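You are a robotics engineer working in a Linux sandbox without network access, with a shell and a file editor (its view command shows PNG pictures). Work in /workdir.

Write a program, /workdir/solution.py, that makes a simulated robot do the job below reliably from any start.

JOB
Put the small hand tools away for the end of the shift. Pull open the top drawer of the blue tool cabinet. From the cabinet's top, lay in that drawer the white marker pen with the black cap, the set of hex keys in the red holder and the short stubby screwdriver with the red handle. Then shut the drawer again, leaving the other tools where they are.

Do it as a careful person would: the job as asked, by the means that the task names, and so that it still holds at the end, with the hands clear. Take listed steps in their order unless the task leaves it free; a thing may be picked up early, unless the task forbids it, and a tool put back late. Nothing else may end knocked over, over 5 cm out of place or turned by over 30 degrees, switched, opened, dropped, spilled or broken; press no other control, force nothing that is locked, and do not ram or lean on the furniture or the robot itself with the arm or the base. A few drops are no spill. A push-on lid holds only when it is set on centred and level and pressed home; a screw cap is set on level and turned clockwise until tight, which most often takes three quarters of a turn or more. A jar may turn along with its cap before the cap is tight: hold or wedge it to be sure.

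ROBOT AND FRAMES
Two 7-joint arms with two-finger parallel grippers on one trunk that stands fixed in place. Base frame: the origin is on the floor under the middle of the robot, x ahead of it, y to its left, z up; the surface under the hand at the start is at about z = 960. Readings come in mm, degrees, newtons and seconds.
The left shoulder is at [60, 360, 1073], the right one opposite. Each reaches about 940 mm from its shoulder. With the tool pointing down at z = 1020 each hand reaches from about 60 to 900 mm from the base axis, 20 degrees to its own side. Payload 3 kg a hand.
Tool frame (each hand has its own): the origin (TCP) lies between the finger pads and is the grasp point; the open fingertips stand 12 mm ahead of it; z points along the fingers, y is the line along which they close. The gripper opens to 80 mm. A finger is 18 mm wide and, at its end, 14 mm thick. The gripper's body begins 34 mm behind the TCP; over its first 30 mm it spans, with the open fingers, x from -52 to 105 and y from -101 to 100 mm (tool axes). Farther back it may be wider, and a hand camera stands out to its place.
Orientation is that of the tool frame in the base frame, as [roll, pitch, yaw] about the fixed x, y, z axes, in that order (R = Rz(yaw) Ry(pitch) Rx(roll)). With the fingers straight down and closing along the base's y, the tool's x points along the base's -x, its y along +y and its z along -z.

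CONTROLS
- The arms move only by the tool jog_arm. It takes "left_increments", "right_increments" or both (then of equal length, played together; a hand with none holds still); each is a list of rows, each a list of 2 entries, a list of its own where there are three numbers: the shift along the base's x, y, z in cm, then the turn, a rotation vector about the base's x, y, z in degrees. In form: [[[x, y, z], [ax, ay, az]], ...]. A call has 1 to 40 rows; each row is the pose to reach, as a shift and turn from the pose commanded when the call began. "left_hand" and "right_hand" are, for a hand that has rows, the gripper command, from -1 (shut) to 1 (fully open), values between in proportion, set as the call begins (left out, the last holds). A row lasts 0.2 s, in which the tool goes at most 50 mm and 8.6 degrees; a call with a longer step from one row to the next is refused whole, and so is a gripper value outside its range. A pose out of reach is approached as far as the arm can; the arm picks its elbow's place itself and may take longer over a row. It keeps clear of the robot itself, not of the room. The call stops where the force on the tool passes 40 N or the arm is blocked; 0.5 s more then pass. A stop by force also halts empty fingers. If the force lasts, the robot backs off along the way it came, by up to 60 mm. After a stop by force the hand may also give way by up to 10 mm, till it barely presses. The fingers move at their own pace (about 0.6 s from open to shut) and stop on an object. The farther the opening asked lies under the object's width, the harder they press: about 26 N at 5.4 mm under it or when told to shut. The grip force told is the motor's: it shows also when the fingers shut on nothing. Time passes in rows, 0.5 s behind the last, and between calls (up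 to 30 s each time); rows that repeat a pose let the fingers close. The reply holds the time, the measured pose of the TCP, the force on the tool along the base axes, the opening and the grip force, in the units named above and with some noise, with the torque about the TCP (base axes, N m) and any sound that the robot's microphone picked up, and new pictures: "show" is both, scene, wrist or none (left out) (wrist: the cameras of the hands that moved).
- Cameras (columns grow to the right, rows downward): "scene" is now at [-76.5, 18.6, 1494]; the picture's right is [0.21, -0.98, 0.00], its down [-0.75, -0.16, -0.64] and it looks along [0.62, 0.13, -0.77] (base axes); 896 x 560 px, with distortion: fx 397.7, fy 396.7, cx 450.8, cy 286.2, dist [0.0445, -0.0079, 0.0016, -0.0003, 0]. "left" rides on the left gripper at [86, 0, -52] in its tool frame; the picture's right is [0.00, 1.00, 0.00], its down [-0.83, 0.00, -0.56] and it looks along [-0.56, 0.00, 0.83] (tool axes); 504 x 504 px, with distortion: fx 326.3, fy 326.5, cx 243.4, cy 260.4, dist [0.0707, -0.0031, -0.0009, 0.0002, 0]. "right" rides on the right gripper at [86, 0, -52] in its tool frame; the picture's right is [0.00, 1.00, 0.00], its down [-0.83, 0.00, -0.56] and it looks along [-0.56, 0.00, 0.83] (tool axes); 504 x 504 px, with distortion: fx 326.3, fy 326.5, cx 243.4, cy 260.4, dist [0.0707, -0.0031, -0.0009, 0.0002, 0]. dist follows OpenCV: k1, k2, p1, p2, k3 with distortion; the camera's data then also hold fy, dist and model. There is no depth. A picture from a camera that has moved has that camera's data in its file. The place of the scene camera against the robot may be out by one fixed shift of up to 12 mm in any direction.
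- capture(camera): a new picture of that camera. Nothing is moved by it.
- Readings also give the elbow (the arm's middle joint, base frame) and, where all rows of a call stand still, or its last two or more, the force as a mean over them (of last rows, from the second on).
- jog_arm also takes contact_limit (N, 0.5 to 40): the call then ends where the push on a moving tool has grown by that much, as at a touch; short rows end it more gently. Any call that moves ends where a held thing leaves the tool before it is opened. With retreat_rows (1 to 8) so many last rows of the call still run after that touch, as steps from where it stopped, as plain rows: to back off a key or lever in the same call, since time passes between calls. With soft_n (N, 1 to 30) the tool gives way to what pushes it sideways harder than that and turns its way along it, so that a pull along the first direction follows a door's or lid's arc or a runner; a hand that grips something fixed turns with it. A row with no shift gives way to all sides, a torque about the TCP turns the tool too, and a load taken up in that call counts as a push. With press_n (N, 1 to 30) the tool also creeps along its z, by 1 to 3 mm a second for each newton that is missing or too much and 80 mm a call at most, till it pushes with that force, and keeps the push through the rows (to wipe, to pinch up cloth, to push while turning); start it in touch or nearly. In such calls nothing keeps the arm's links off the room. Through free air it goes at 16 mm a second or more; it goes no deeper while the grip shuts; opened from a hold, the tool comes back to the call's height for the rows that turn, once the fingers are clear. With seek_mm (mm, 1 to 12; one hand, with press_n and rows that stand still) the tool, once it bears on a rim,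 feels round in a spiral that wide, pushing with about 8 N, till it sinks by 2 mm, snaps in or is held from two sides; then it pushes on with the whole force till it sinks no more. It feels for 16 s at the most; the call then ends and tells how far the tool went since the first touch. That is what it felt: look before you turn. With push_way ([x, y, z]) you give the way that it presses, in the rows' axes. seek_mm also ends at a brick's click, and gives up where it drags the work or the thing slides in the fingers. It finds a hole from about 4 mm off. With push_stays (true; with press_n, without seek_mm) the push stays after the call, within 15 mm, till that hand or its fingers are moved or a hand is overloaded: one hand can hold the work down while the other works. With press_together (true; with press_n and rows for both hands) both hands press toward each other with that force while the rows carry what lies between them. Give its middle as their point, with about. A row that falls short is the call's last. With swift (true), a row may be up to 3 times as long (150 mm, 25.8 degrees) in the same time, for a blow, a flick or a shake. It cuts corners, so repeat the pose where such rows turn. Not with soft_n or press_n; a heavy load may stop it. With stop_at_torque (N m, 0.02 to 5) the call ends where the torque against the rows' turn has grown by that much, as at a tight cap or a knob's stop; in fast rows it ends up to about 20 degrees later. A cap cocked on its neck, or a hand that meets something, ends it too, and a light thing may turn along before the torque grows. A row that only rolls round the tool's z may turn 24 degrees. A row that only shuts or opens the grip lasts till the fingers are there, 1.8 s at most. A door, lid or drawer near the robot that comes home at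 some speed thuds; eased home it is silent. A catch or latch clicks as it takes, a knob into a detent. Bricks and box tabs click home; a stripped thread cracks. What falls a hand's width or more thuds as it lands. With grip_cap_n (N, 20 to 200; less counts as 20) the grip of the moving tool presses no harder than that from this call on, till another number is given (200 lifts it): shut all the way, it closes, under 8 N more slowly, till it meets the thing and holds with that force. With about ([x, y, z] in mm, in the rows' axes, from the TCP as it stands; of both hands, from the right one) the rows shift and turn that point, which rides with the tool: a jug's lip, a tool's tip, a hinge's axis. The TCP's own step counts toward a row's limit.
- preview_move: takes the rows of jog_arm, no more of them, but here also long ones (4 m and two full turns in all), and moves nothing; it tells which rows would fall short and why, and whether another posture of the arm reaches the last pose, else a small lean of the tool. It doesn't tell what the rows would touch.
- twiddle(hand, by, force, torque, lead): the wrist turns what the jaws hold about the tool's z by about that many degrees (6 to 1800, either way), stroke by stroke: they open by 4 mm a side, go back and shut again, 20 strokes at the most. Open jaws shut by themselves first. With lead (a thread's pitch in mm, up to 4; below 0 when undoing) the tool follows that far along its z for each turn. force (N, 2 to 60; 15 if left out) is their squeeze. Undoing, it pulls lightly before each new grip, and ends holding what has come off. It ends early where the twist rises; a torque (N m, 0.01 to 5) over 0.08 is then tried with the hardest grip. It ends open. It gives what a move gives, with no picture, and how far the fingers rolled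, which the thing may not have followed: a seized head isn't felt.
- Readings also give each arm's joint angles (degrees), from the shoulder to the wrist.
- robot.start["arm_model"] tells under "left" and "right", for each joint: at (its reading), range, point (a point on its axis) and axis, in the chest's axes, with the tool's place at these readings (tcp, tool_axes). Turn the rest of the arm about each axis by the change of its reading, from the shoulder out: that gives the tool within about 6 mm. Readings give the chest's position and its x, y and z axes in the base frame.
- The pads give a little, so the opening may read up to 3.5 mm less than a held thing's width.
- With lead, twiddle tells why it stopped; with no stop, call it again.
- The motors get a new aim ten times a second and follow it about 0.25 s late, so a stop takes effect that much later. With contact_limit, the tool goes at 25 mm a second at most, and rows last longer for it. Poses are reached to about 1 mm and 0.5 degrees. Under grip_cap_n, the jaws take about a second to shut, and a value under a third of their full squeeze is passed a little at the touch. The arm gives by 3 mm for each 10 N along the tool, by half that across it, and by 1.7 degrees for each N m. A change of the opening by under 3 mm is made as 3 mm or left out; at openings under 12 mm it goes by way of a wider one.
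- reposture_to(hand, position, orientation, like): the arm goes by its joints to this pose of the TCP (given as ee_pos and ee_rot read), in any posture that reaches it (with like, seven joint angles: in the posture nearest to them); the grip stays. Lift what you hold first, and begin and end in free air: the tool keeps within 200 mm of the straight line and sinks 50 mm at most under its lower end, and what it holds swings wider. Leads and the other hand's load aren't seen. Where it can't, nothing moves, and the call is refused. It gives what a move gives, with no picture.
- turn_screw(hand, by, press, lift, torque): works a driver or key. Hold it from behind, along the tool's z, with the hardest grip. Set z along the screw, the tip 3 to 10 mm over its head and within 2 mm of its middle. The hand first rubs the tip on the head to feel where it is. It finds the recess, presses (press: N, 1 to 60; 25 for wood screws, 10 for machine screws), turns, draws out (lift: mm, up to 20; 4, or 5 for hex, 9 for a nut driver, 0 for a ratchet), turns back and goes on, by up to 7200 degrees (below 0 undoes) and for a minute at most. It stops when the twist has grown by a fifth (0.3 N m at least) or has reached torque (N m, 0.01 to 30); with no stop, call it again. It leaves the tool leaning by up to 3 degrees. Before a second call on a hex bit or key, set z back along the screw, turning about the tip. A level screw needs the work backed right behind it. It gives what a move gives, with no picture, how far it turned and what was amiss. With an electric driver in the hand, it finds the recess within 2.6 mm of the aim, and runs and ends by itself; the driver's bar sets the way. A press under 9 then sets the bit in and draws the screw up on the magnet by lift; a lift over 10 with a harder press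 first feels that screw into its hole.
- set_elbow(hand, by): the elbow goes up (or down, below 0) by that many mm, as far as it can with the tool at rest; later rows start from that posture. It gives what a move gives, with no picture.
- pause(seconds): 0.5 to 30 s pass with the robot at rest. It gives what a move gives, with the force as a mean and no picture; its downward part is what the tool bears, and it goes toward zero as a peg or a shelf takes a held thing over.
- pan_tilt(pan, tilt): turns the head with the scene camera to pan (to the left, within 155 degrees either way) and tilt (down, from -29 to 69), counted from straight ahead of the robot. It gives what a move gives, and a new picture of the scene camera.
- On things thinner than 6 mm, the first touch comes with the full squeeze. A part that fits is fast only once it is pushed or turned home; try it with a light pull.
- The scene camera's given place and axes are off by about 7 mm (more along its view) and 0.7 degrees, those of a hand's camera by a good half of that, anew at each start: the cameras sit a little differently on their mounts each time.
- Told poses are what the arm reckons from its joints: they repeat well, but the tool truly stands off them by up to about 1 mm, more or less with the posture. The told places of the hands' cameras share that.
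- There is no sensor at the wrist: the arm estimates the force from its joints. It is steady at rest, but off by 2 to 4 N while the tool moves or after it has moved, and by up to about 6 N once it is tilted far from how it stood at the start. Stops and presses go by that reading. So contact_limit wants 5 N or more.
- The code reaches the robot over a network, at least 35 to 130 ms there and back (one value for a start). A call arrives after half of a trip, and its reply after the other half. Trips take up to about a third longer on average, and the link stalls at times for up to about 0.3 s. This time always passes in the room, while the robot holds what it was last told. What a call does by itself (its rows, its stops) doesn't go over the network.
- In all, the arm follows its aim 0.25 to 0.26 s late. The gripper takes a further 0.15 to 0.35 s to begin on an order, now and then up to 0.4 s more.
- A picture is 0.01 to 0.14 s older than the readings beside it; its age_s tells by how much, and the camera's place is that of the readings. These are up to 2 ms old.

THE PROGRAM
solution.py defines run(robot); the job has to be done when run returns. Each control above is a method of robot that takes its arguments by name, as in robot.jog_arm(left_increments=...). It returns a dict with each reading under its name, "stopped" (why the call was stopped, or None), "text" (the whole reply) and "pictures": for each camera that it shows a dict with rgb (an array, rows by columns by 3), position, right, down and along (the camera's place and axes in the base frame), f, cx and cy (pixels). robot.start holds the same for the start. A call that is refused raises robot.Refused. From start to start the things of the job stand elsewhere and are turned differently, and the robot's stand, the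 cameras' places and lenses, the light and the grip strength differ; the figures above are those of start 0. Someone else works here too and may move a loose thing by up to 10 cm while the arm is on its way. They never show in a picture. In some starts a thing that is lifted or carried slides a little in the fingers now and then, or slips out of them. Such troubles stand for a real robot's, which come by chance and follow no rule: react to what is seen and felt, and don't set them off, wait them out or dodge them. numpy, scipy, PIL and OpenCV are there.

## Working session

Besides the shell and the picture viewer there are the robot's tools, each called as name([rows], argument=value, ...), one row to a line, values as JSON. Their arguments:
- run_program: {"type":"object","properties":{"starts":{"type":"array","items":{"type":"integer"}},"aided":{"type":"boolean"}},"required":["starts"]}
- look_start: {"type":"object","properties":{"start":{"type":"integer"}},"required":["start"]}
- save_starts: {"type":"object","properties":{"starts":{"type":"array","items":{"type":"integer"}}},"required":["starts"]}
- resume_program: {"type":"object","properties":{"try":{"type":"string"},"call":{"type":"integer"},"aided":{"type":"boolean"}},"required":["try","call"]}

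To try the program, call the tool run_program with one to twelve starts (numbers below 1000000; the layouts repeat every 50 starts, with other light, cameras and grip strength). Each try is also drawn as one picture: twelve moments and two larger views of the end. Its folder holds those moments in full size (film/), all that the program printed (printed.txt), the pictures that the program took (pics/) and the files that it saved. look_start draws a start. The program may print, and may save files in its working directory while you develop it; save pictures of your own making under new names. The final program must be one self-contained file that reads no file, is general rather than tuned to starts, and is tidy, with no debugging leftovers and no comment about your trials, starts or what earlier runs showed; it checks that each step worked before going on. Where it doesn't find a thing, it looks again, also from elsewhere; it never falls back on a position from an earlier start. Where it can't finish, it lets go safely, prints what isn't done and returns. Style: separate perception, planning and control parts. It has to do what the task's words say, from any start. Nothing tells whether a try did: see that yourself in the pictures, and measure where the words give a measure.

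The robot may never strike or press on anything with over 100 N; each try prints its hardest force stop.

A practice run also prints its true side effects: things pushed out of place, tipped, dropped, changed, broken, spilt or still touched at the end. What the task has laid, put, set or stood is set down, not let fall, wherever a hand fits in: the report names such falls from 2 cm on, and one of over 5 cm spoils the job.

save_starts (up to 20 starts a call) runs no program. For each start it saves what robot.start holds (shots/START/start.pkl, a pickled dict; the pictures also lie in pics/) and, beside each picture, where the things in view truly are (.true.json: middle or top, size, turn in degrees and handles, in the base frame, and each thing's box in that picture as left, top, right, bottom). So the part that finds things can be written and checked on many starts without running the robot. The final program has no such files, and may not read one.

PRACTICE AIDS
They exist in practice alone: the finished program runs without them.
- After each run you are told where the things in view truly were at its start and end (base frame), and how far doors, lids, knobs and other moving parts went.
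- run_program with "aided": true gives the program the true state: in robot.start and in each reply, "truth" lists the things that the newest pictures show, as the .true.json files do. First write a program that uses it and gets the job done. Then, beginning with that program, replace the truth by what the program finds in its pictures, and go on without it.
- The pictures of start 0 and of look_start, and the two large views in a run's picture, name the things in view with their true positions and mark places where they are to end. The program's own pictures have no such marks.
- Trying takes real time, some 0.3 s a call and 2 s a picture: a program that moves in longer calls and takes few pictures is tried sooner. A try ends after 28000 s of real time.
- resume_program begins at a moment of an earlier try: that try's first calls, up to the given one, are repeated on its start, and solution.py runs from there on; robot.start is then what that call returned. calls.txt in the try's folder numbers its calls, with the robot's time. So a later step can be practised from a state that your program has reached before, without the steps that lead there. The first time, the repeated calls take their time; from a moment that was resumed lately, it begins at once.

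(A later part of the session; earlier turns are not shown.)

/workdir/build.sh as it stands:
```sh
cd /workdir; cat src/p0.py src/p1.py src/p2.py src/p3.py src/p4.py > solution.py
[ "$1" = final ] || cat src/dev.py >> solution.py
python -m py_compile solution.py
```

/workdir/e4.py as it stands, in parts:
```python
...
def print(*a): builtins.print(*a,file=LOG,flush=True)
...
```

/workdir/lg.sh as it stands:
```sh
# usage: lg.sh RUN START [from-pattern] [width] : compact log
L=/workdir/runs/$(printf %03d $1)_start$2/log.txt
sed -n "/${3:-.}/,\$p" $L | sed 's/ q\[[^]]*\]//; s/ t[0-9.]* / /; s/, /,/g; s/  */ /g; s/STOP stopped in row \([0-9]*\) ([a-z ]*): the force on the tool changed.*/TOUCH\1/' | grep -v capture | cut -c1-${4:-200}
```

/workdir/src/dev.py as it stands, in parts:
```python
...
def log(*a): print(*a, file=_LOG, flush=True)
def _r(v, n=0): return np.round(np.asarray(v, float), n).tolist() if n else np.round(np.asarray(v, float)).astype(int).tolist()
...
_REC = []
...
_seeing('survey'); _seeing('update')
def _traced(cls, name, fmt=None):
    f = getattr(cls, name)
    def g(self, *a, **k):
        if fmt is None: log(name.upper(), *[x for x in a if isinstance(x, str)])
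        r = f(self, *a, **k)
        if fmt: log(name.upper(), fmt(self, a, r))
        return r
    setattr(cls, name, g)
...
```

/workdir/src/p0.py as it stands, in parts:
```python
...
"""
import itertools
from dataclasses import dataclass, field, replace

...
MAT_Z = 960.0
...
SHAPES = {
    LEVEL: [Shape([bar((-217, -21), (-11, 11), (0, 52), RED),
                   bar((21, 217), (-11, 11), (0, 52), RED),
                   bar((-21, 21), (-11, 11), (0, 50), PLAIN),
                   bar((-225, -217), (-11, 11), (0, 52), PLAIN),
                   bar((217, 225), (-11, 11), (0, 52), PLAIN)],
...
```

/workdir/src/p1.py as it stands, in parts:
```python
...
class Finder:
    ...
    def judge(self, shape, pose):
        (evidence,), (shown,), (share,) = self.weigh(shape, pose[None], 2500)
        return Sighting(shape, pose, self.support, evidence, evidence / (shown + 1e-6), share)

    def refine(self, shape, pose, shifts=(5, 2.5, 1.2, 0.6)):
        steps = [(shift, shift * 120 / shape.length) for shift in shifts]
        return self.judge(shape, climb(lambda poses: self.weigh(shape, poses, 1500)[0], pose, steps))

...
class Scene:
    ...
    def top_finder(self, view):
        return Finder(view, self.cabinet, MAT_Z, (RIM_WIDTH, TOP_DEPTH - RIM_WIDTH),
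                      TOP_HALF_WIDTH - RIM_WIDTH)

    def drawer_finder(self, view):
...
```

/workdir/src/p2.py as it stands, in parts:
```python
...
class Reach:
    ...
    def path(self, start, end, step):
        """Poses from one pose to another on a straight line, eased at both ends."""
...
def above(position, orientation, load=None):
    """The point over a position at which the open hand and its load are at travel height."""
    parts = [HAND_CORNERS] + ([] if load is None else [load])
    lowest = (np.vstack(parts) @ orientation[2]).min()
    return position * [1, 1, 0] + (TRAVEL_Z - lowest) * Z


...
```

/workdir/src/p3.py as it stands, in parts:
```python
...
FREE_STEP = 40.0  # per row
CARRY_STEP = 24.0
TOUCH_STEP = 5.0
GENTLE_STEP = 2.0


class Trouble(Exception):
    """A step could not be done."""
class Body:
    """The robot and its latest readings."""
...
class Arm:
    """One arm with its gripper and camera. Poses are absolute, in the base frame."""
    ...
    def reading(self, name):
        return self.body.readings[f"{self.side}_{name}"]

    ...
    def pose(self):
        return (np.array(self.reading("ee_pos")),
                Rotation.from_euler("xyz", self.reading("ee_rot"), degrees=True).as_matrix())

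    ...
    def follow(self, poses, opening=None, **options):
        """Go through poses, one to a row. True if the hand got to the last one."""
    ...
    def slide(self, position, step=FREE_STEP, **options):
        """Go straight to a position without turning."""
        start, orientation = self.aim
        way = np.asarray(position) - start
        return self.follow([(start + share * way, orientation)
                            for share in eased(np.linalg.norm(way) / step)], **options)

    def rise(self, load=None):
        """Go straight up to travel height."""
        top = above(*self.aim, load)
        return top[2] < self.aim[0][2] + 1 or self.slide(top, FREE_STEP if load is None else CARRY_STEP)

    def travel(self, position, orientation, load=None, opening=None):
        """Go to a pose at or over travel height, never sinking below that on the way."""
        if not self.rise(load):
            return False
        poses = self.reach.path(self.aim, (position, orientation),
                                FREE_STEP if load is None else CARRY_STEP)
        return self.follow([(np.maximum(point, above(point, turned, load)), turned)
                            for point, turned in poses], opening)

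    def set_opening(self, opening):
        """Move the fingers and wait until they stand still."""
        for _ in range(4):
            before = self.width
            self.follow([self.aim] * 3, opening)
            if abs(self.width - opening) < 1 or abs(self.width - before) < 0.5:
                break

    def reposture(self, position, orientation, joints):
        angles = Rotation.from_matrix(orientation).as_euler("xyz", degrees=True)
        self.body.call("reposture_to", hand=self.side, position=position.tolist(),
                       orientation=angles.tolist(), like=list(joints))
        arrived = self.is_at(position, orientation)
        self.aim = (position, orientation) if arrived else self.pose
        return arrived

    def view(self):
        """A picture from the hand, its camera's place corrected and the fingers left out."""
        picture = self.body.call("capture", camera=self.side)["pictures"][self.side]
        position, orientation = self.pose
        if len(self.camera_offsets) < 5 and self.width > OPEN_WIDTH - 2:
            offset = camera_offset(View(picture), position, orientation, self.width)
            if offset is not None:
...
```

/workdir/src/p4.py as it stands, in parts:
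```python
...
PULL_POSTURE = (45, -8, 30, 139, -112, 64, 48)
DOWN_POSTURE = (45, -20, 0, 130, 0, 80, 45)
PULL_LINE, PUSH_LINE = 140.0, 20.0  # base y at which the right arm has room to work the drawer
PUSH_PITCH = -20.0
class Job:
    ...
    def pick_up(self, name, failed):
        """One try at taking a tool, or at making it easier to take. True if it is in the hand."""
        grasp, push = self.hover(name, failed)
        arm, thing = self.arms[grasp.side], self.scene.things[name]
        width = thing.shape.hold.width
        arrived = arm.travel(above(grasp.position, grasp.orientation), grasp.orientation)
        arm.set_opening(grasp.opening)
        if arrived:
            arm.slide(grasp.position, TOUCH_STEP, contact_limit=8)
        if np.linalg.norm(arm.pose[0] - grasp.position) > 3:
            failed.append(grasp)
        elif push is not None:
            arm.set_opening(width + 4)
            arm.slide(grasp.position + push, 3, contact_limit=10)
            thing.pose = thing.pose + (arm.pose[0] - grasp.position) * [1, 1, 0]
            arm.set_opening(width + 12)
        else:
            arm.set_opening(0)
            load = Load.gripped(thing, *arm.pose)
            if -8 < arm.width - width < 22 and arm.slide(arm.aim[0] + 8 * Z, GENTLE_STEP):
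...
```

View /workdir/runs/017_start0/film.png

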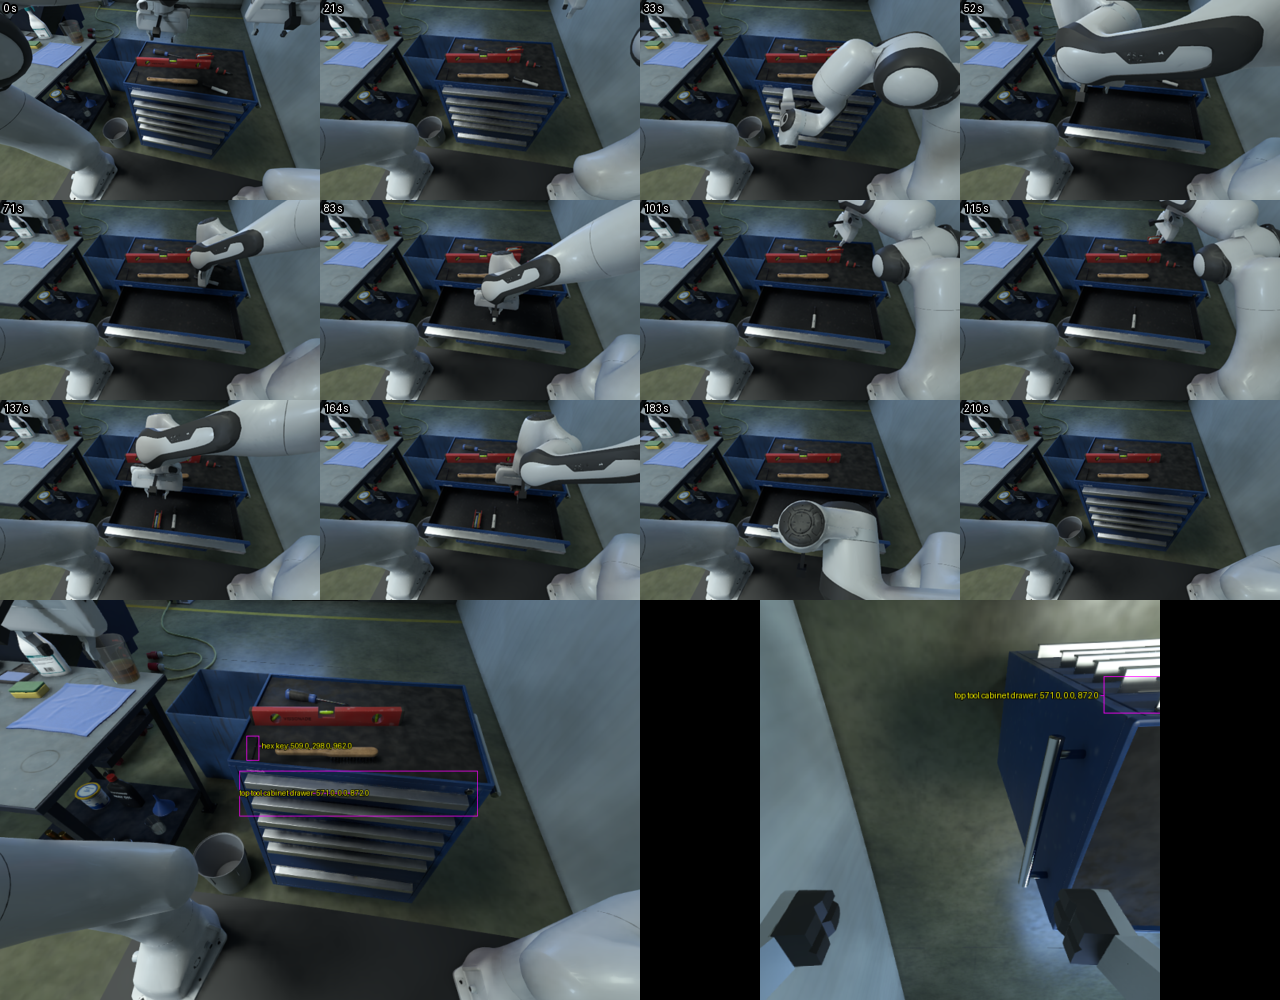

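```bash
cd /workdir; grep -E '^  #|PLAN|LAY' runs/017_start2/log.txt | grep -v capture | sed 's/ t[0-9.]* / /; s/, /,/g; s/ F\[[^]]*\]//; s/STOP.*/STOP/; s/\.[0-9]//g' | cut -c1-110 | sed -n '12,80p'; sh lg.sh 17 1 'PUT_AWAY hex' | head -32
```

```text
  #14 r n18 [161,139,916] [-90,0,-80] w23 q[64,34,40,131,-99,109,66]   
  #15 r n4 [161,139,916] [-90,0,-80] w55 q[65,34,39,131,-99,109,66]   
  #16 r n6 [134,138,916] [-90,0,-80] w55 q[67,35,41,130,-97,111,67]   
  #17 r n9 [134,137,1140] [-90,0,-80] w55 q[58,-3,48,134,-85,92,42]   
  #18 r n0 [236,138,1150] [180,0,-180] w55 q[50,-6,20,114,2,72,68]   
  #19 r n6 [237,48,1170] [180,0,-180] w79 q[51,-22,13,126,5,75,62]   
PLAN right c1 p14 r0 k0 gap14 at[707,-145,975] pushNone
  #21 r n20 [706,-146,1046] [180,-14,-72] w79 q[31,26,-12,88,-10,68,-84]   
PLAN right c1 p14 r0 k0 gap14 at[759,-146,975] pushNone
  #23 r n5 [758,-147,1046] [-180,-14,-71] w79 q[28,36,-11,71,-8,73,-88]   
PLAN right c1 p14 r0 k-0 gap14 at[759,-146,975] pushNone
  #25 r n5 [759,-146,1046] [180,-14,-71] w79 q[28,36,-11,71,-8,73,-88]   
  #26 r n4 [759,-146,1046] [180,-14,-71] w45 q[28,36,-11,71,-8,73,-88]   
  #27 r n18 [758,-146,976] [180,-14,-71] w45 q[27,39,-10,77,-8,65,-86] cl8  
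  #28 r n4 [759,-146,975] [-180,-14,-71] w15 q[27,39,-10,77,-8,65,-86]   
  #29 r n4 [759,-146,975] [-180,-14,-71] w15 q[27,39,-10,77,-8,65,-86]   
  #30 r n7 [758,-146,983] [-180,-14,-71] w15 q[27,38,-10,77,-8,66,-86]   
  #31 r n6 [759,-146,1047] [180,-14,-71] w15 q[27,36,-10,71,-8,73,-88]   
LAY_DOWN marker pen
  #32 r n21 [472,48,1047] [180,-14,-180] w15 q[52,13,-12,104,12,74,36]   
  #33 r n10 [311,47,1048] [180,-14,-180] w15 q[58,-6,-4,128,12,67,49]   
  #34 r n14 [311,47,927] [180,-14,-180] w15 q[58,5,-2,134,15,50,44]   
  #35 r n13 [312,47,879] [180,-14,-180] w15 q[62,11,-7,135,19,43,41] cl8  
  #36 r n12 [312,47,867] [180,-14,-180] w15 q[62,12,-6,135,19,42,40] cl6 STOP
  #37 r n4 [312,47,867] [180,-14,-180] w33 q[62,12,-6,135,19,42,40]   
  #38 r n7 [312,47,907] [180,-14,-180] w33 q[62,7,-6,135,17,47,42]   
  #39 r n7 [312,47,1046] [180,-14,-180] w33 q[60,-6,-6,128,12,66,49]   
  #40 r n7 [244,46,1170] [-180,0,-180] w79 q[64,-21,1,126,0,75,65]   
PLAN right c2 p-14 r0 k0 gap14 at[840,-226,979] pushNone
  #42 r n20 [839,-226,1046] [-180,14,-132] w79 q[22,44,-23,62,27,67,-50]   
PLAN right c2 p-14 r0 k0 gap14 at[841,-230,979] pushNone
  #44 r n5 [840,-229,1046] [-180,14,-132] w79 q[21,44,-23,62,27,67,-50]   
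  #45 r n4 [840,-230,1046] [-180,14,-132] w61 q[21,44,-23,62,27,67,-50]   
  #46 r n17 [840,-230,979] [-180,14,-132] w61 q[23,47,-23,68,30,60,-53] cl8  
  #47 r n4 [840,-230,979] [-180,14,-132] w35 q[23,47,-23,68,30,60,-53]   
  #48 r n4 [840,-230,979] [-180,14,-132] w35 q[23,47,-23,68,30,60,-53]   
  #49 r n7 [840,-230,987] [-180,14,-132] w35 q[23,47,-23,67,30,60,-53]   
  #50 r n6 [840,-230,1051] [-180,14,-132] w35 q[22,44,-24,61,28,68,-50]   
LAY_DOWN hex key set
  #51 r n22 [528,131,1050] [-180,14,-179] w36 q[79,22,-35,99,3,53,45]   
  #52 r n1 [528,131,1051] [-180,14,-179] w35 q[79,22,-35,99,3,53,45]   
  #53 r n10 [367,131,1051] [-180,14,-179] w35 q[92,4,-32,120,-13,51,68]   
  #54 r n14 [367,131,931] [-180,14,-179] w35 q[92,16,-33,126,-6,34,66]   
  #55 r n13 [368,131,883] [-180,14,-179] w35 q[90,22,-30,126,-3,28,65] cl8  
  #56 r n12 [367,131,871] [-180,14,-179] w35 q[89,23,-29,126,-3,27,64] cl6 STOP
  #57 r n4 [367,131,871] [-180,14,-179] w48 q[89,23,-29,126,-3,27,64]   
  #58 r n7 [367,131,910] [-180,14,-179] w48 q[91,18,-31,126,-6,32,66]   
  #59 r n7 [367,130,1046] [-180,14,-179] w48 q[92,4,-32,120,-13,50,68]   
  #60 r n8 [241,44,1169] [-180,0,-180] w79 q[97,-24,-26,126,-11,76,75]   
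PLAN right c4 p-28 r0 k0 gap14 at[822,28,979] pushNone
  #62 r n18 [822,28,1047] [180,28,-120] w79 q[39,57,-32,47,48,63,-51]   
PLAN right c5 p-28 r0 k0 gap14 at[820,22,979] pushNone
  #64 r n5 [820,22,1047] [180,28,-118] w79 q[38,56,-32,48,49,63,-54]   
  #65 r n4 [820,22,1047] [180,28,-118] w62 q[38,56,-32,48,49,63,-54]   
  #66 r n17 [820,22,979] [180,28,-118] w62 q[40,59,-32,54,52,57,-58] cl8  
  #67 r n4 [820,22,979] [180,28,-118] w35 q[40,58,-32,54,52,57,-58]   
  #68 r n4 [820,22,979] [180,28,-118] w35 q[40,58,-32,54,52,57,-58]   
  #69 r n7 [820,22,987] [180,28,-118] w35 q[40,58,-32,54,52,58,-58]   
  #70 r n6 [820,22,1052] [180,28,-118] w35 q[38,56,-32,48,49,64,-54]   
LAY_DOWN stubby screwdriver
  #71 r n16 [539,-22,1053] [180,28,180] w35 q[127,33,-92,129,29,32,19]   
  #72 r n10 [378,-23,1052] [180,28,180] w35 q[164,49,-112,148,38,40,24]   
  #73 r n14 [379,-23,931] [180,28,180] w35 q[150,40,-87,152,47,19,24]   
  #74 r n13 [379,-23,883] [180,28,180] w35 q[137,36,-72,151,50,10,23] cl8  
  #75 r n12 [379,-23,871] [180,28,180] w35 q[133,36,-68,151,52,8,22] cl6 STOP
  #76 r n4 [379,-23,871] [180,28,180] w50 q[134,36,-68,151,52,8,22]   
  #77 r n7 [379,-23,910] [180,28,180] w50 q[145,38,-82,152,48,15,24]   
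  #78 r n7 [379,-23,1047] [180,28,180] w50 q[164,49,-111,148,39,39,24]   
  #79 r n8 [245,44,1169] [180,0,-179] w79 q[155,65,-123,121,51,102,21]   
PUT_AWAY hex key set
PLAN right c1.3 p14 r0 k0 gap14 at[657.3,-207.6,979.4] pushNone
 #41 l n17 [419.6,560.1,1243.0] [-180,0,-180] F[0,1,0] w79.9 
 #42 r n15 [656.6,-207.2,1046.1] [-180,-14,-115] F[1,-2,2] w79.9 
SEE4 update top hex e[0,1,0] m0.84 s1.0 0.2s cab [438.2,50.0,-0.0]
PLAN right c1.3 p14 r0 k0 gap14 at[657.7,-205.1,979.4] pushNone
 #44 r n5 [657.0,-205.1,1046.4] [-180,-14,-115] F[0,0,1] w79.9 
 #45 r n4 [657.0,-205.2,1046.5] [-180,-14,-115] F[0,0,1] w60.8 
 #46 r n17 [657.6,-205.6,979.1] [-180,-14,-115] F[1,0,0] w60.8 cl8 
 #47 r n4 [657.5,-205.5,979.2] [-180,-14,-115] F[0,0,0] w0.0 
 #48 r n4 [657.5,-205.5,979.2] [-180,-14,-115] F[1,0,0] w61.4 
 #49 r n5 [657.1,-205.0,1046.3] [-180,-14,-115] F[0,0,0] w61.4 
PLAN right c2.5 p-14 r0 k0 gap14 at[657.7,-205.1,979.4] pushNone
 #50 r n7 [656.9,-205.4,1046.6] [-180,14,-114] F[-1,-2,0] w79.9 
SEE5 update top spir e[-3,-1,180] m0.91 s0.8 | hex e[0,-1,0] m0.89 s0.6 | stub e[-1,-4,0] m0.60 s0.4 | flat e[-16,-38,-8] m0.67 s0.8 1.1s cab [435.2,49.0,-0.0]
PLAN right c2.4 p-14 r0 k0 gap14 at[567.5,-210.3,979.4] pushNone
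 #52 r n6 [567.4,-210.5,1046.5] [-180,14,-114] F[1,-1,0] w79.9 
SEE6 update top spir e[0,-2,180] m0.75 s1.0 | hex e[0,0,1] m0.88 s1.0 0.8s cab [440.2,49.0,-0.0]
PLAN right c2.4 p-14 r0 k0 gap14 at[567.0,-210.1,979.4] pushNone
 #54 r n5 [566.9,-210.3,1046.3] [180,14,-114] F[1,-3,2] w79.9 
 #55 r n4 [566.9,-210.3,1046.3] [180,14,-114] F[1,-3,2] w61.0 
 #56 r n17 [566.8,-210.2,979.2] [180,14,-114] F[-1,-1,1] w61.0 cl8 
 #57 r n4 [566.8,-210.2,979.3] [180,14,-114] F[-1,-1,2] w35.8 
 #58 r n4 [566.7,-210.2,979.3] [180,14,-114] F[-1,-1,2] w35.8 
 #59 r n7 [566.3,-209.9,987.3] [180,14,-114] F[1,0,-1] w35.8 
 #60 r n6 [566.6,-210.1,1051.7] [180,14,-114] F[0,-1,0] w35.8 
LAY_DOWN hex key set
 #61 r n17 [518.9,117.2,1051.5] [180,14,180] F[-1,-1,-1] w35.8 
 #62 r n10 [357.6,116.4,1051.1] [180,14,180] F[1,0,-2] w35.8 
 #63 r n14 [357.7,117.2,931.6] [180,14,180] F[0,0,-1] w35.8 
 #64 r n13 [357.6,117.5,883.3] [180,14,180] F[0,-1,0] w35.8 cl8 
 #65 r n12 [358.5,117.5,871.2] [180,14,180] F[0,-1,2] w35.8 cl6 TOUCH10
```

```bash
cd /workdir; cp solution.py /tmp/sol_dev.py; cat src/p0.py src/p1.py src/p2.py src/p3.py > solution.py; cat >> solution.py <<'EOF'
def run(robot):
    LOG=open('log.txt','w')
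    body=Body(robot); arm=Arm(body,'right')
    def rep(t,r): print(t,r['clock'],r['right_joint angles'],r['right_elbow'],r['right_ee_pos'],r['stopped'],r['text'][-200:].replace('\n',' / '),file=LOG,flush=True)
    print(robot.start['right_elbow'],robot.start['arm_model']['right']['range'],file=LOG)
    rep('elbow',robot.set_elbow(hand='right',by=300))
    try:
        arm.reposture(*arm.aim,(45,-20,0,130,0,80,45)); rep('repost',body.readings)
    except Exception as e: print(e,file=LOG)
EOF
```

```text
(no output)
```

resume_program(try="runs/017_start2", call=80)

```text
start 2: the program ran to its end; ended at 204 s after 2 calls; force stops 0; side effects: none; picture: runs/018_start2/film.png
truly, at the start (base frame, mm): top tool cabinet drawer middle [571.0, 50.0, 872.0], slid to 0.0 (shut 0.0, open 375.0); marker pen middle [718.0, -182.0, 969.0], turned -72.0 degrees; hex key set middle [842.0, -230.0, 974.0], turned -132.0 degrees; stubby screwdriver middle [810.0, 3.0, 976.0], turned -119.0 degrees; spirit level middle [657.0, 149.0, 986.0], turned -83.0 degrees; wire brush middle [488.0, 126.0, 980.0], turned -83.0 degrees; hex key middle [509.0, 348.0, 962.0], turned 7.0 degrees; flat screwdriver middle [766.0, 193.0, 975.0], turned -95.0 degrees
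truly, at the end (base frame, mm): top tool cabinet drawer middle [325.0, 50.0, 872.0], slid to 246.6 (shut 0.0, open 375.0); marker pen middle [311.0, 49.0, 861.0], turned -180.0 degrees; top tool cabinet drawer inside top [414.0, 50.0, 852.0], turned -90.0 degrees; hex key set middle [368.0, 132.0, 866.0], turned -179.0 degrees; stubby screwdriver middle [356.0, -24.0, 869.0], turned 180.0 degrees; wire brush middle [488.0, 126.0, 980.0], turned -83.0 degrees; hex key middle [509.0, 348.0, 962.0], turned 7.0 degrees
truly, parts that move: top tool cabinet drawer slides from 0 (shut) to 375 (open) mm: 0 at the start, 0 to 246.6 on the way, 246.6 at the end; second tool cabinet drawer slides from 0 (shut) to 375 (open) mm: 0 at the start, 0 to 0 on the way, 0 at the end; third tool cabinet drawer slides from 0 (shut) to 375 (open) mm: 0 at the start, 0 to 0 on the way, 0 at the end; fourth tool cabinet drawer slides from 0 (shut) to 375 (open) mm: 0 at the start, 0 to 0 on the way, 0 at the end
```

```bash
cd /workdir; cat $(ls -d runs/* | tail -1)/log.txt
```

```text
[-152.1, -183.0, 1246.9] [[-164.0, 164.0], [-99.0, 99.0], [-164.0, 164.0], [6.0, 174.0], [-164.0, 164.0], [-33.0, 179.0], [-209.0, 119.0]]
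elbow 199.6 [163.3, 53.9, -123.0, 122.5, 42.9, 93.1, 27.7] [-139.0, -227.9, 1296.1] [245.9, 44.2, 1170.1] None  hand out of reach, approached as far as the arm can: row 1 / chest position: [0.0, 0.1, 1072.8] / chest axes: [[1.0, 0.0, -0.0001], [0.0, 1.0, 0.0001], [0.0001, -0.0001, 1.0]] / head pan, tilt: [8.0, 52.0]
repost 204.2 [50.2, -21.5, 12.9, 126.0, 5.0, 74.9, 60.1] [19.0, -380.1, 1395.9] [245.9, 44.4, 1170.3] None .0, 74.9, 60.1] / right_elbow: [19.0, -380.1, 1395.9] / chest position: [-0.1, 0.4, 1072.8] / chest axes: [[1.0, -0.0001, -0.0001], [0.0001, 1.0, -0.0001], [0.0001, 0.0001, 1.0]] / head pan, tilt: [8.0, 52.0]
```

```bash
cd /workdir; python - <<'EOF'
p=open('src/p3.py').read()
p=p.replace('''GENTLE_STEP = 2.0
''','''GENTLE_STEP = 2.0
FREE_Z = MAT_Z + 200  # here the hand may swing about while the arm changes its posture
ELBOW_UP = (45, -20, 0, 130, 0, 80, 45)
''')
old=p[p.index('    def travel('):p.index('    def set_opening')]
new='''    def travel(self, position, orientation, load=None, opening=None):
        """Go to a pose at or over travel height, never sinking below that on the way."""
        for _ in range(2):
            self.rise(load)
            if self.aim[0][2] < above(*self.aim, load)[2] - 8:
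                return False
            if self.is_contorted:
                self.straighten()
            poses = self.reach.path(self.aim, (position, orientation),
                                    FREE_STEP if load is None else CARRY_STEP)
            if self.follow([(np.maximum(point, above(point, turned, load)), turned)
                            for point, turned in poses], opening):
                return True
            if not self.is_contorted:
                break
        return False

    @property
    def is_contorted(self):
        """Whether the elbow has swung so far aside that the arm is short of room."""
        return abs(self.reading("joint angles")[2]) > 65

    def straighten(self):
        """Go up into free air and bring the elbow back on top, if that can be done."""
        position, orientation = self.aim
        high = np.r_[position[:2], max(position[2], FREE_Z)]
        if self.slide(high, CARRY_STEP):
            with contextlib.suppress(Trouble):
                self.reposture(high, orientation, ELBOW_UP)

'''
p=p.replace(old,new)
open('src/p3.py','w').write(p)
p=open('src/p0.py').read()
p=p.replace("import itertools\n","import contextlib\nimport itertools\n")
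open('src/p0.py','w').write(p)

p=open('src/p4.py').read()
p=p.replace("DOWN_POSTURE = (45, -20, 0, 130, 0, 80, 45)\n","").replace("DOWN_POSTURE","ELBOW_UP")
p=p.replace('''        if np.linalg.norm(arm.pose[0] - grasp.position) > 3:
            failed.append(grasp)
''','''        self.bottom_look(arm, name)
        if np.linalg.norm(arm.pose[0] - grasp.position) > 3:
            failed.append(grasp)
''')
open('src/p4.py','w').write(p)
p=open('src/dev.py').read()
p=p.replace("def _traced(",'''def bottom_look(self, arm, name):
    v = arm.view(); t = self.scene.things[name]
    f = self.scene.drawer_finder(v) if t.in_drawer else self.scene.top_finder(v)
    a = f.judge(t.shape, t.pose); b = f.refine(t.shape, t.pose, (2.5, 1.2, 0.6))
    log('BOT%d' % len(_REC), name[:4], f"known m{t.match:.2f} here m{a.match:.2f} s{a.seen:.2f} refined m{b.match:.2f} d{_r(b.pose - t.pose, 1)}")
    _REC.append(dict(kind='bottom', name=name, views=[v.meta], cabinet=self.scene.cabinet, opening=self.scene.opening, support=t.support, before={n: (SHAPES[n].index(t.shape), t.pose.copy(), t.support, t.match) for n, t in self.scene.things.items()}, truth=dict(_T)))
    _pickle.dump(_REC, open('rec.pkl', 'wb'))
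Job.bottom_look = bottom_look
def _traced(''',1)
open('src/dev.py','w').write(p)
EOF
sh build.sh
```

```text
(no output)
```

run_program(starts=[2,7,12,17,20,31], aided=true)

```text
start 2: the program ran to its end; ended at 228 s after 94 calls; force stops 0; side effects: none; picture: runs/019_start2/film.png
truly, at the start (base frame, mm): top tool cabinet drawer middle [571.0, 50.0, 872.0], slid to 0.0 (shut 0.0, open 375.0); marker pen middle [718.0, -182.0, 969.0], turned -72.0 degrees; hex key set middle [842.0, -230.0, 974.0], turned -132.0 degrees; stubby screwdriver middle [810.0, 3.0, 976.0], turned -119.0 degrees; spirit level middle [657.0, 149.0, 986.0], turned -83.0 degrees; wire brush middle [488.0, 126.0, 980.0], turned -83.0 degrees; hex key middle [509.0, 348.0, 962.0], turned 7.0 degrees; flat screwdriver middle [766.0, 193.0, 975.0], turned -95.0 degrees
truly, at the end (base frame, mm): top tool cabinet drawer middle [571.0, 50.0, 872.0], slid to -0.0 (shut 0.0, open 375.0); marker pen middle [539.0, 49.0, 861.0], turned -179.0 degrees; hex key set middle [615.0, 114.0, 866.0], turned -180.0 degrees; stubby screwdriver middle [604.0, -21.0, 869.0], turned -180.0 degrees; hex key middle [509.0, 348.0, 962.0], turned 7.0 degrees
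truly, parts that move: top tool cabinet drawer slides from 0 (shut) to 375 (open) mm: 0 at the start, 0 to 247 on the way, -0 at the end; second tool cabinet drawer slides from 0 (shut) to 375 (open) mm: 0 at the start, 0 to 0 on the way, 0 at the end; third tool cabinet drawer slides from 0 (shut) to 375 (open) mm: 0 at the start, 0 to 0 on the way, 0 at the end; fourth tool cabinet drawer slides from 0 (shut) to 375 (open) mm: 0 at the start, 0 to 0 on the way, 0 at the end

start 7: the program ran to its end; ended at 54 s after 20 calls; force stops 0; side effects: none; picture: runs/019_start7/film.png
truly, at the start (base frame, mm): top tool cabinet drawer middle [621.0, 50.0, 872.0], slid to 0.0 (shut 0.0, open 375.0); marker pen middle [758.0, -268.0, 969.0], turned -177.0 degrees; hex key set middle [870.0, -220.0, 974.0], turned 179.0 degrees; stubby screwdriver middle [757.0, -220.0, 976.0], turned -5.0 degrees; wire brush middle [538.0, 126.0, 980.0], turned -82.0 degrees; hex key middle [559.0, 348.0, 962.0], turned 7.0 degrees; spirit level middle [738.0, 118.0, 986.0], turned -83.0 degrees; flat screwdriver middle [847.0, 162.0, 975.0], turned -95.0 degrees
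truly, at the end (base frame, mm): top tool cabinet drawer middle [372.0, 50.0, 872.0], slid to 249.2 (shut 0.0, open 375.0); marker pen middle [758.0, -268.0, 969.0], turned -177.0 degrees; top tool cabinet drawer inside top [462.0, 50.0, 852.0], turned -90.0 degrees; hex key set middle [870.0, -220.0, 974.0], turned 179.0 degrees; stubby screwdriver middle [757.0, -220.0, 976.0], turned -5.0 degrees; wire brush middle [538.0, 126.0, 980.0], turned -82.0 degrees; hex key middle [559.0, 348.0, 962.0], turned 7.0 degrees
truly, parts that move: top tool cabinet drawer slides from 0 (shut) to 375 (open) mm: 0 at the start, 0 to 249.2 on the way, 249.2 at the end; second tool cabinet drawer slides from 0 (shut) to 375 (open) mm: 0 at the start, 0 to 0 on the way, 0 at the end; third tool cabinet drawer slides from 0 (shut) to 375 (open) mm: 0 at the start, 0 to 0 on the way, 0 at the end; fourth tool cabinet drawer slides from 0 (shut) to 375 (open) mm: 0 at the start, 0 to 0 on the way, 0 at the end
Not done: no hand can get at the marker pen.

start 12: the program ran to its end; ended at 247 s after 111 calls; force stops 0; side effects: none; picture: runs/019_start12/film.png
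truly, at the start (base frame, mm): top tool cabinet drawer middle [521.0, 100.0, 872.0], slid to 0.0 (shut 0.0, open 375.0); marker pen middle [421.0, -93.0, 969.0], turned 92.0 degrees; hex key set middle [774.0, -144.0, 974.0], turned -21.0 degrees; stubby screwdriver middle [688.0, 65.0, 976.0], turned -105.0 degrees; flat screwdriver middle [679.0, 243.0, 975.0], turned -95.0 degrees; spirit level middle [570.0, 199.0, 986.0], turned -83.0 degrees; hex key middle [459.0, 398.0, 962.0], turned 7.0 degrees; wire brush middle [438.0, 176.0, 980.0], turned -83.0 degrees
truly, at the end (base frame, mm): top tool cabinet drawer middle [321.0, 100.0, 872.0], slid to 200.7 (shut 0.0, open 375.0); marker pen middle [294.0, 98.0, 861.0], turned 0.0 degrees; top tool cabinet drawer inside top [410.0, 100.0, 852.0], turned -90.0 degrees; hex key set middle [289.0, 14.0, 866.0], turned -180.0 degrees; stubby screwdriver middle [252.0, -50.0, 890.0], turned 173.0 degrees; spirit level middle [570.0, 199.0, 986.0], turned -83.0 degrees; hex key middle [459.0, 398.0, 962.0], turned 7.0 degrees; wire brush middle [438.0, 176.0, 980.0], turned -83.0 degrees; flat screwdriver middle [679.0, 243.0, 975.0], turned -95.0 degrees
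truly, parts that move: top tool cabinet drawer slides from 0 (shut) to 375 (open) mm: 0 at the start, 0 to 200.7 on the way, 200.7 at the end; second tool cabinet drawer slides from 0 (shut) to 375 (open) mm: 0 at the start, 0 to 0 on the way, 0 at the end; third tool cabinet drawer slides from 0 (shut) to 375 (open) mm: 0 at the start, 0 to 0 on the way, 0 at the end; fourth tool cabinet drawer slides from 0 (shut) to 375 (open) mm: 0 at the start, 0 to 0 on the way, 0 at the end
Not done: the stubby screwdriver was not found.

start 17: the program ran to its end; ended at 61 s after 22 calls; force stops 0; side effects: none; picture: runs/019_start17/film.png
truly, at the start (base frame, mm): top tool cabinet drawer middle [571.0, 0.0, 872.0], slid to 0.0 (shut 0.0, open 375.0); marker pen middle [541.0, -314.0, 969.0], turned 174.0 degrees; hex key set middle [793.0, -233.0, 974.0], turned -127.0 degrees; stubby screwdriver middle [844.0, -7.0, 976.0], turned -95.0 degrees; wire brush middle [488.0, 76.0, 980.0], turned -83.0 degrees; spirit level middle [649.0, 99.0, 986.0], turned -83.0 degrees; hex key middle [509.0, 298.0, 962.0], turned 7.0 degrees; flat screwdriver middle [759.0, 143.0, 975.0], turned -95.0 degrees
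truly, at the end (base frame, mm): top tool cabinet drawer middle [322.0, 0.0, 872.0], slid to 248.8 (shut 0.0, open 375.0); marker pen middle [541.0, -314.0, 969.0], turned 174.0 degrees; top tool cabinet drawer inside top [412.0, 0.0, 852.0], turned -90.0 degrees; hex key set middle [793.0, -233.0, 974.0], turned -127.0 degrees; stubby screwdriver middle [844.0, -7.0, 976.0], turned -95.0 degrees; wire brush middle [488.0, 76.0, 980.0], turned -83.0 degrees; hex key middle [509.0, 298.0, 962.0], turned 7.0 degrees; spirit level middle [649.0, 99.0, 986.0], turned -83.0 degrees
truly, parts that move: top tool cabinet drawer slides from 0 (shut) to 375 (open) mm: 0 at the start, 0 to 248.8 on the way, 248.8 at the end; second tool cabinet drawer slides from 0 (shut) to 375 (open) mm: 0 at the start, 0 to 0 on the way, 0 at the end; third tool cabinet drawer slides from 0 (shut) to 375 (open) mm: 0 at the start, 0 to 0 on the way, 0 at the end; fourth tool cabinet drawer slides from 0 (shut) to 375 (open) mm: 0 at the start, 0 to 0 on the way, 0 at the end
Not done: no hand can get at the marker pen.

start 20: the program ran to its end; ended at 268 s after 108 calls; force stops 0; side effects: none; picture: runs/019_start20/film.png
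truly, at the start (base frame, mm): top tool cabinet drawer middle [621.0, 0.0, 872.0], slid to 0.0 (shut 0.0, open 375.0); marker pen middle [629.0, -297.0, 969.0], turned -18.0 degrees; hex key set middle [764.0, -183.0, 974.0], turned 166.0 degrees; stubby screwdriver middle [887.0, 72.0, 976.0], turned 125.0 degrees; wire brush middle [538.0, 76.0, 980.0], turned -83.0 degrees; spirit level middle [676.0, 99.0, 986.0], turned -83.0 degrees; hex key middle [559.0, 298.0, 962.0], turned 7.0 degrees; flat screwdriver middle [785.0, 143.0, 975.0], turned -95.0 degrees
truly, at the end (base frame, mm): top tool cabinet drawer middle [372.0, 0.0, 872.0], slid to 249.6 (shut 0.0, open 375.0); marker pen middle [348.0, 3.0, 861.0], turned 180.0 degrees; top tool cabinet drawer inside top [461.0, 0.0, 852.0], turned -90.0 degrees; hex key set middle [397.0, -99.0, 866.0], turned -8.0 degrees; wire brush middle [538.0, 76.0, 980.0], turned -83.0 degrees; spirit level middle [676.0, 99.0, 986.0], turned -83.0 degrees; hex key middle [559.0, 298.0, 962.0], turned 7.0 degrees; second tool cabinet drawer middle [621.0, 0.0, 779.0], slid to 0.0 (shut 0.0, open 375.0); flat screwdriver middle [785.0, 143.0, 975.0], turned -95.0 degrees; third tool cabinet drawer middle [621.0, 0.0, 685.0], slid to 0.0 (shut 0.0, open 375.0)
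truly, parts that move: top tool cabinet drawer slides from 0 (shut) to 375 (open) mm: 0 at the start, 0 to 249.6 on the way, 249.6 at the end; second tool cabinet drawer slides from 0 (shut) to 375 (open) mm: 0 at the start, 0 to 0 on the way, 0 at the end; third tool cabinet drawer slides from 0 (shut) to 375 (open) mm: 0 at the start, 0 to 0 on the way, 0 at the end; fourth tool cabinet drawer slides from 0 (shut) to 375 (open) mm: 0 at the start, 0 to 0 on the way, 0 at the end
Not done: the hex key set could not be sighted from above.

start 31: the program ran to its end; ended at 238 s after 102 calls; force stops 0; side effects: none; picture: runs/019_start31/film.png
truly, at the start (base frame, mm): top tool cabinet drawer middle [571.0, 0.0, 872.0], slid to 0.0 (shut 0.0, open 375.0); marker pen middle [469.0, -173.0, 969.0], turned -99.0 degrees; hex key set middle [707.0, -168.0, 974.0], turned 3.0 degrees; stubby screwdriver middle [839.0, -277.0, 976.0], turned 85.0 degrees; spirit level middle [613.0, 99.0, 986.0], turned -83.0 degrees; flat screwdriver middle [722.0, 143.0, 975.0], turned -95.0 degrees; wire brush middle [488.0, 76.0, 980.0], turned -83.0 degrees; hex key middle [509.0, 298.0, 962.0], turned 7.0 degrees
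truly, at the end (base frame, mm): top tool cabinet drawer middle [571.0, 0.0, 872.0], slid to -0.0 (shut 0.0, open 375.0); marker pen middle [555.0, 3.0, 861.0], turned 179.0 degrees; hex key set middle [537.0, 87.0, 866.0], turned 0.0 degrees; stubby screwdriver middle [617.0, -86.0, 868.0], turned -2.0 degrees; hex key middle [509.0, 298.0, 962.0], turned 7.0 degrees
truly, parts that move: top tool cabinet drawer slides from 0 (shut) to 375 (open) mm: 0 at the start, 0 to 247.5 on the way, -0 at the end; second tool cabinet drawer slides from 0 (shut) to 375 (open) mm: 0 at the start, 0 to 0 on the way, 0 at the end; third tool cabinet drawer slides from 0 (shut) to 375 (open) mm: 0 at the start, 0 to 0 on the way, 0 at the end; fourth tool cabinet drawer slides from 0 (shut) to 375 (open) mm: 0 at the start, 0 to 0 on the way, 0 at the end
```

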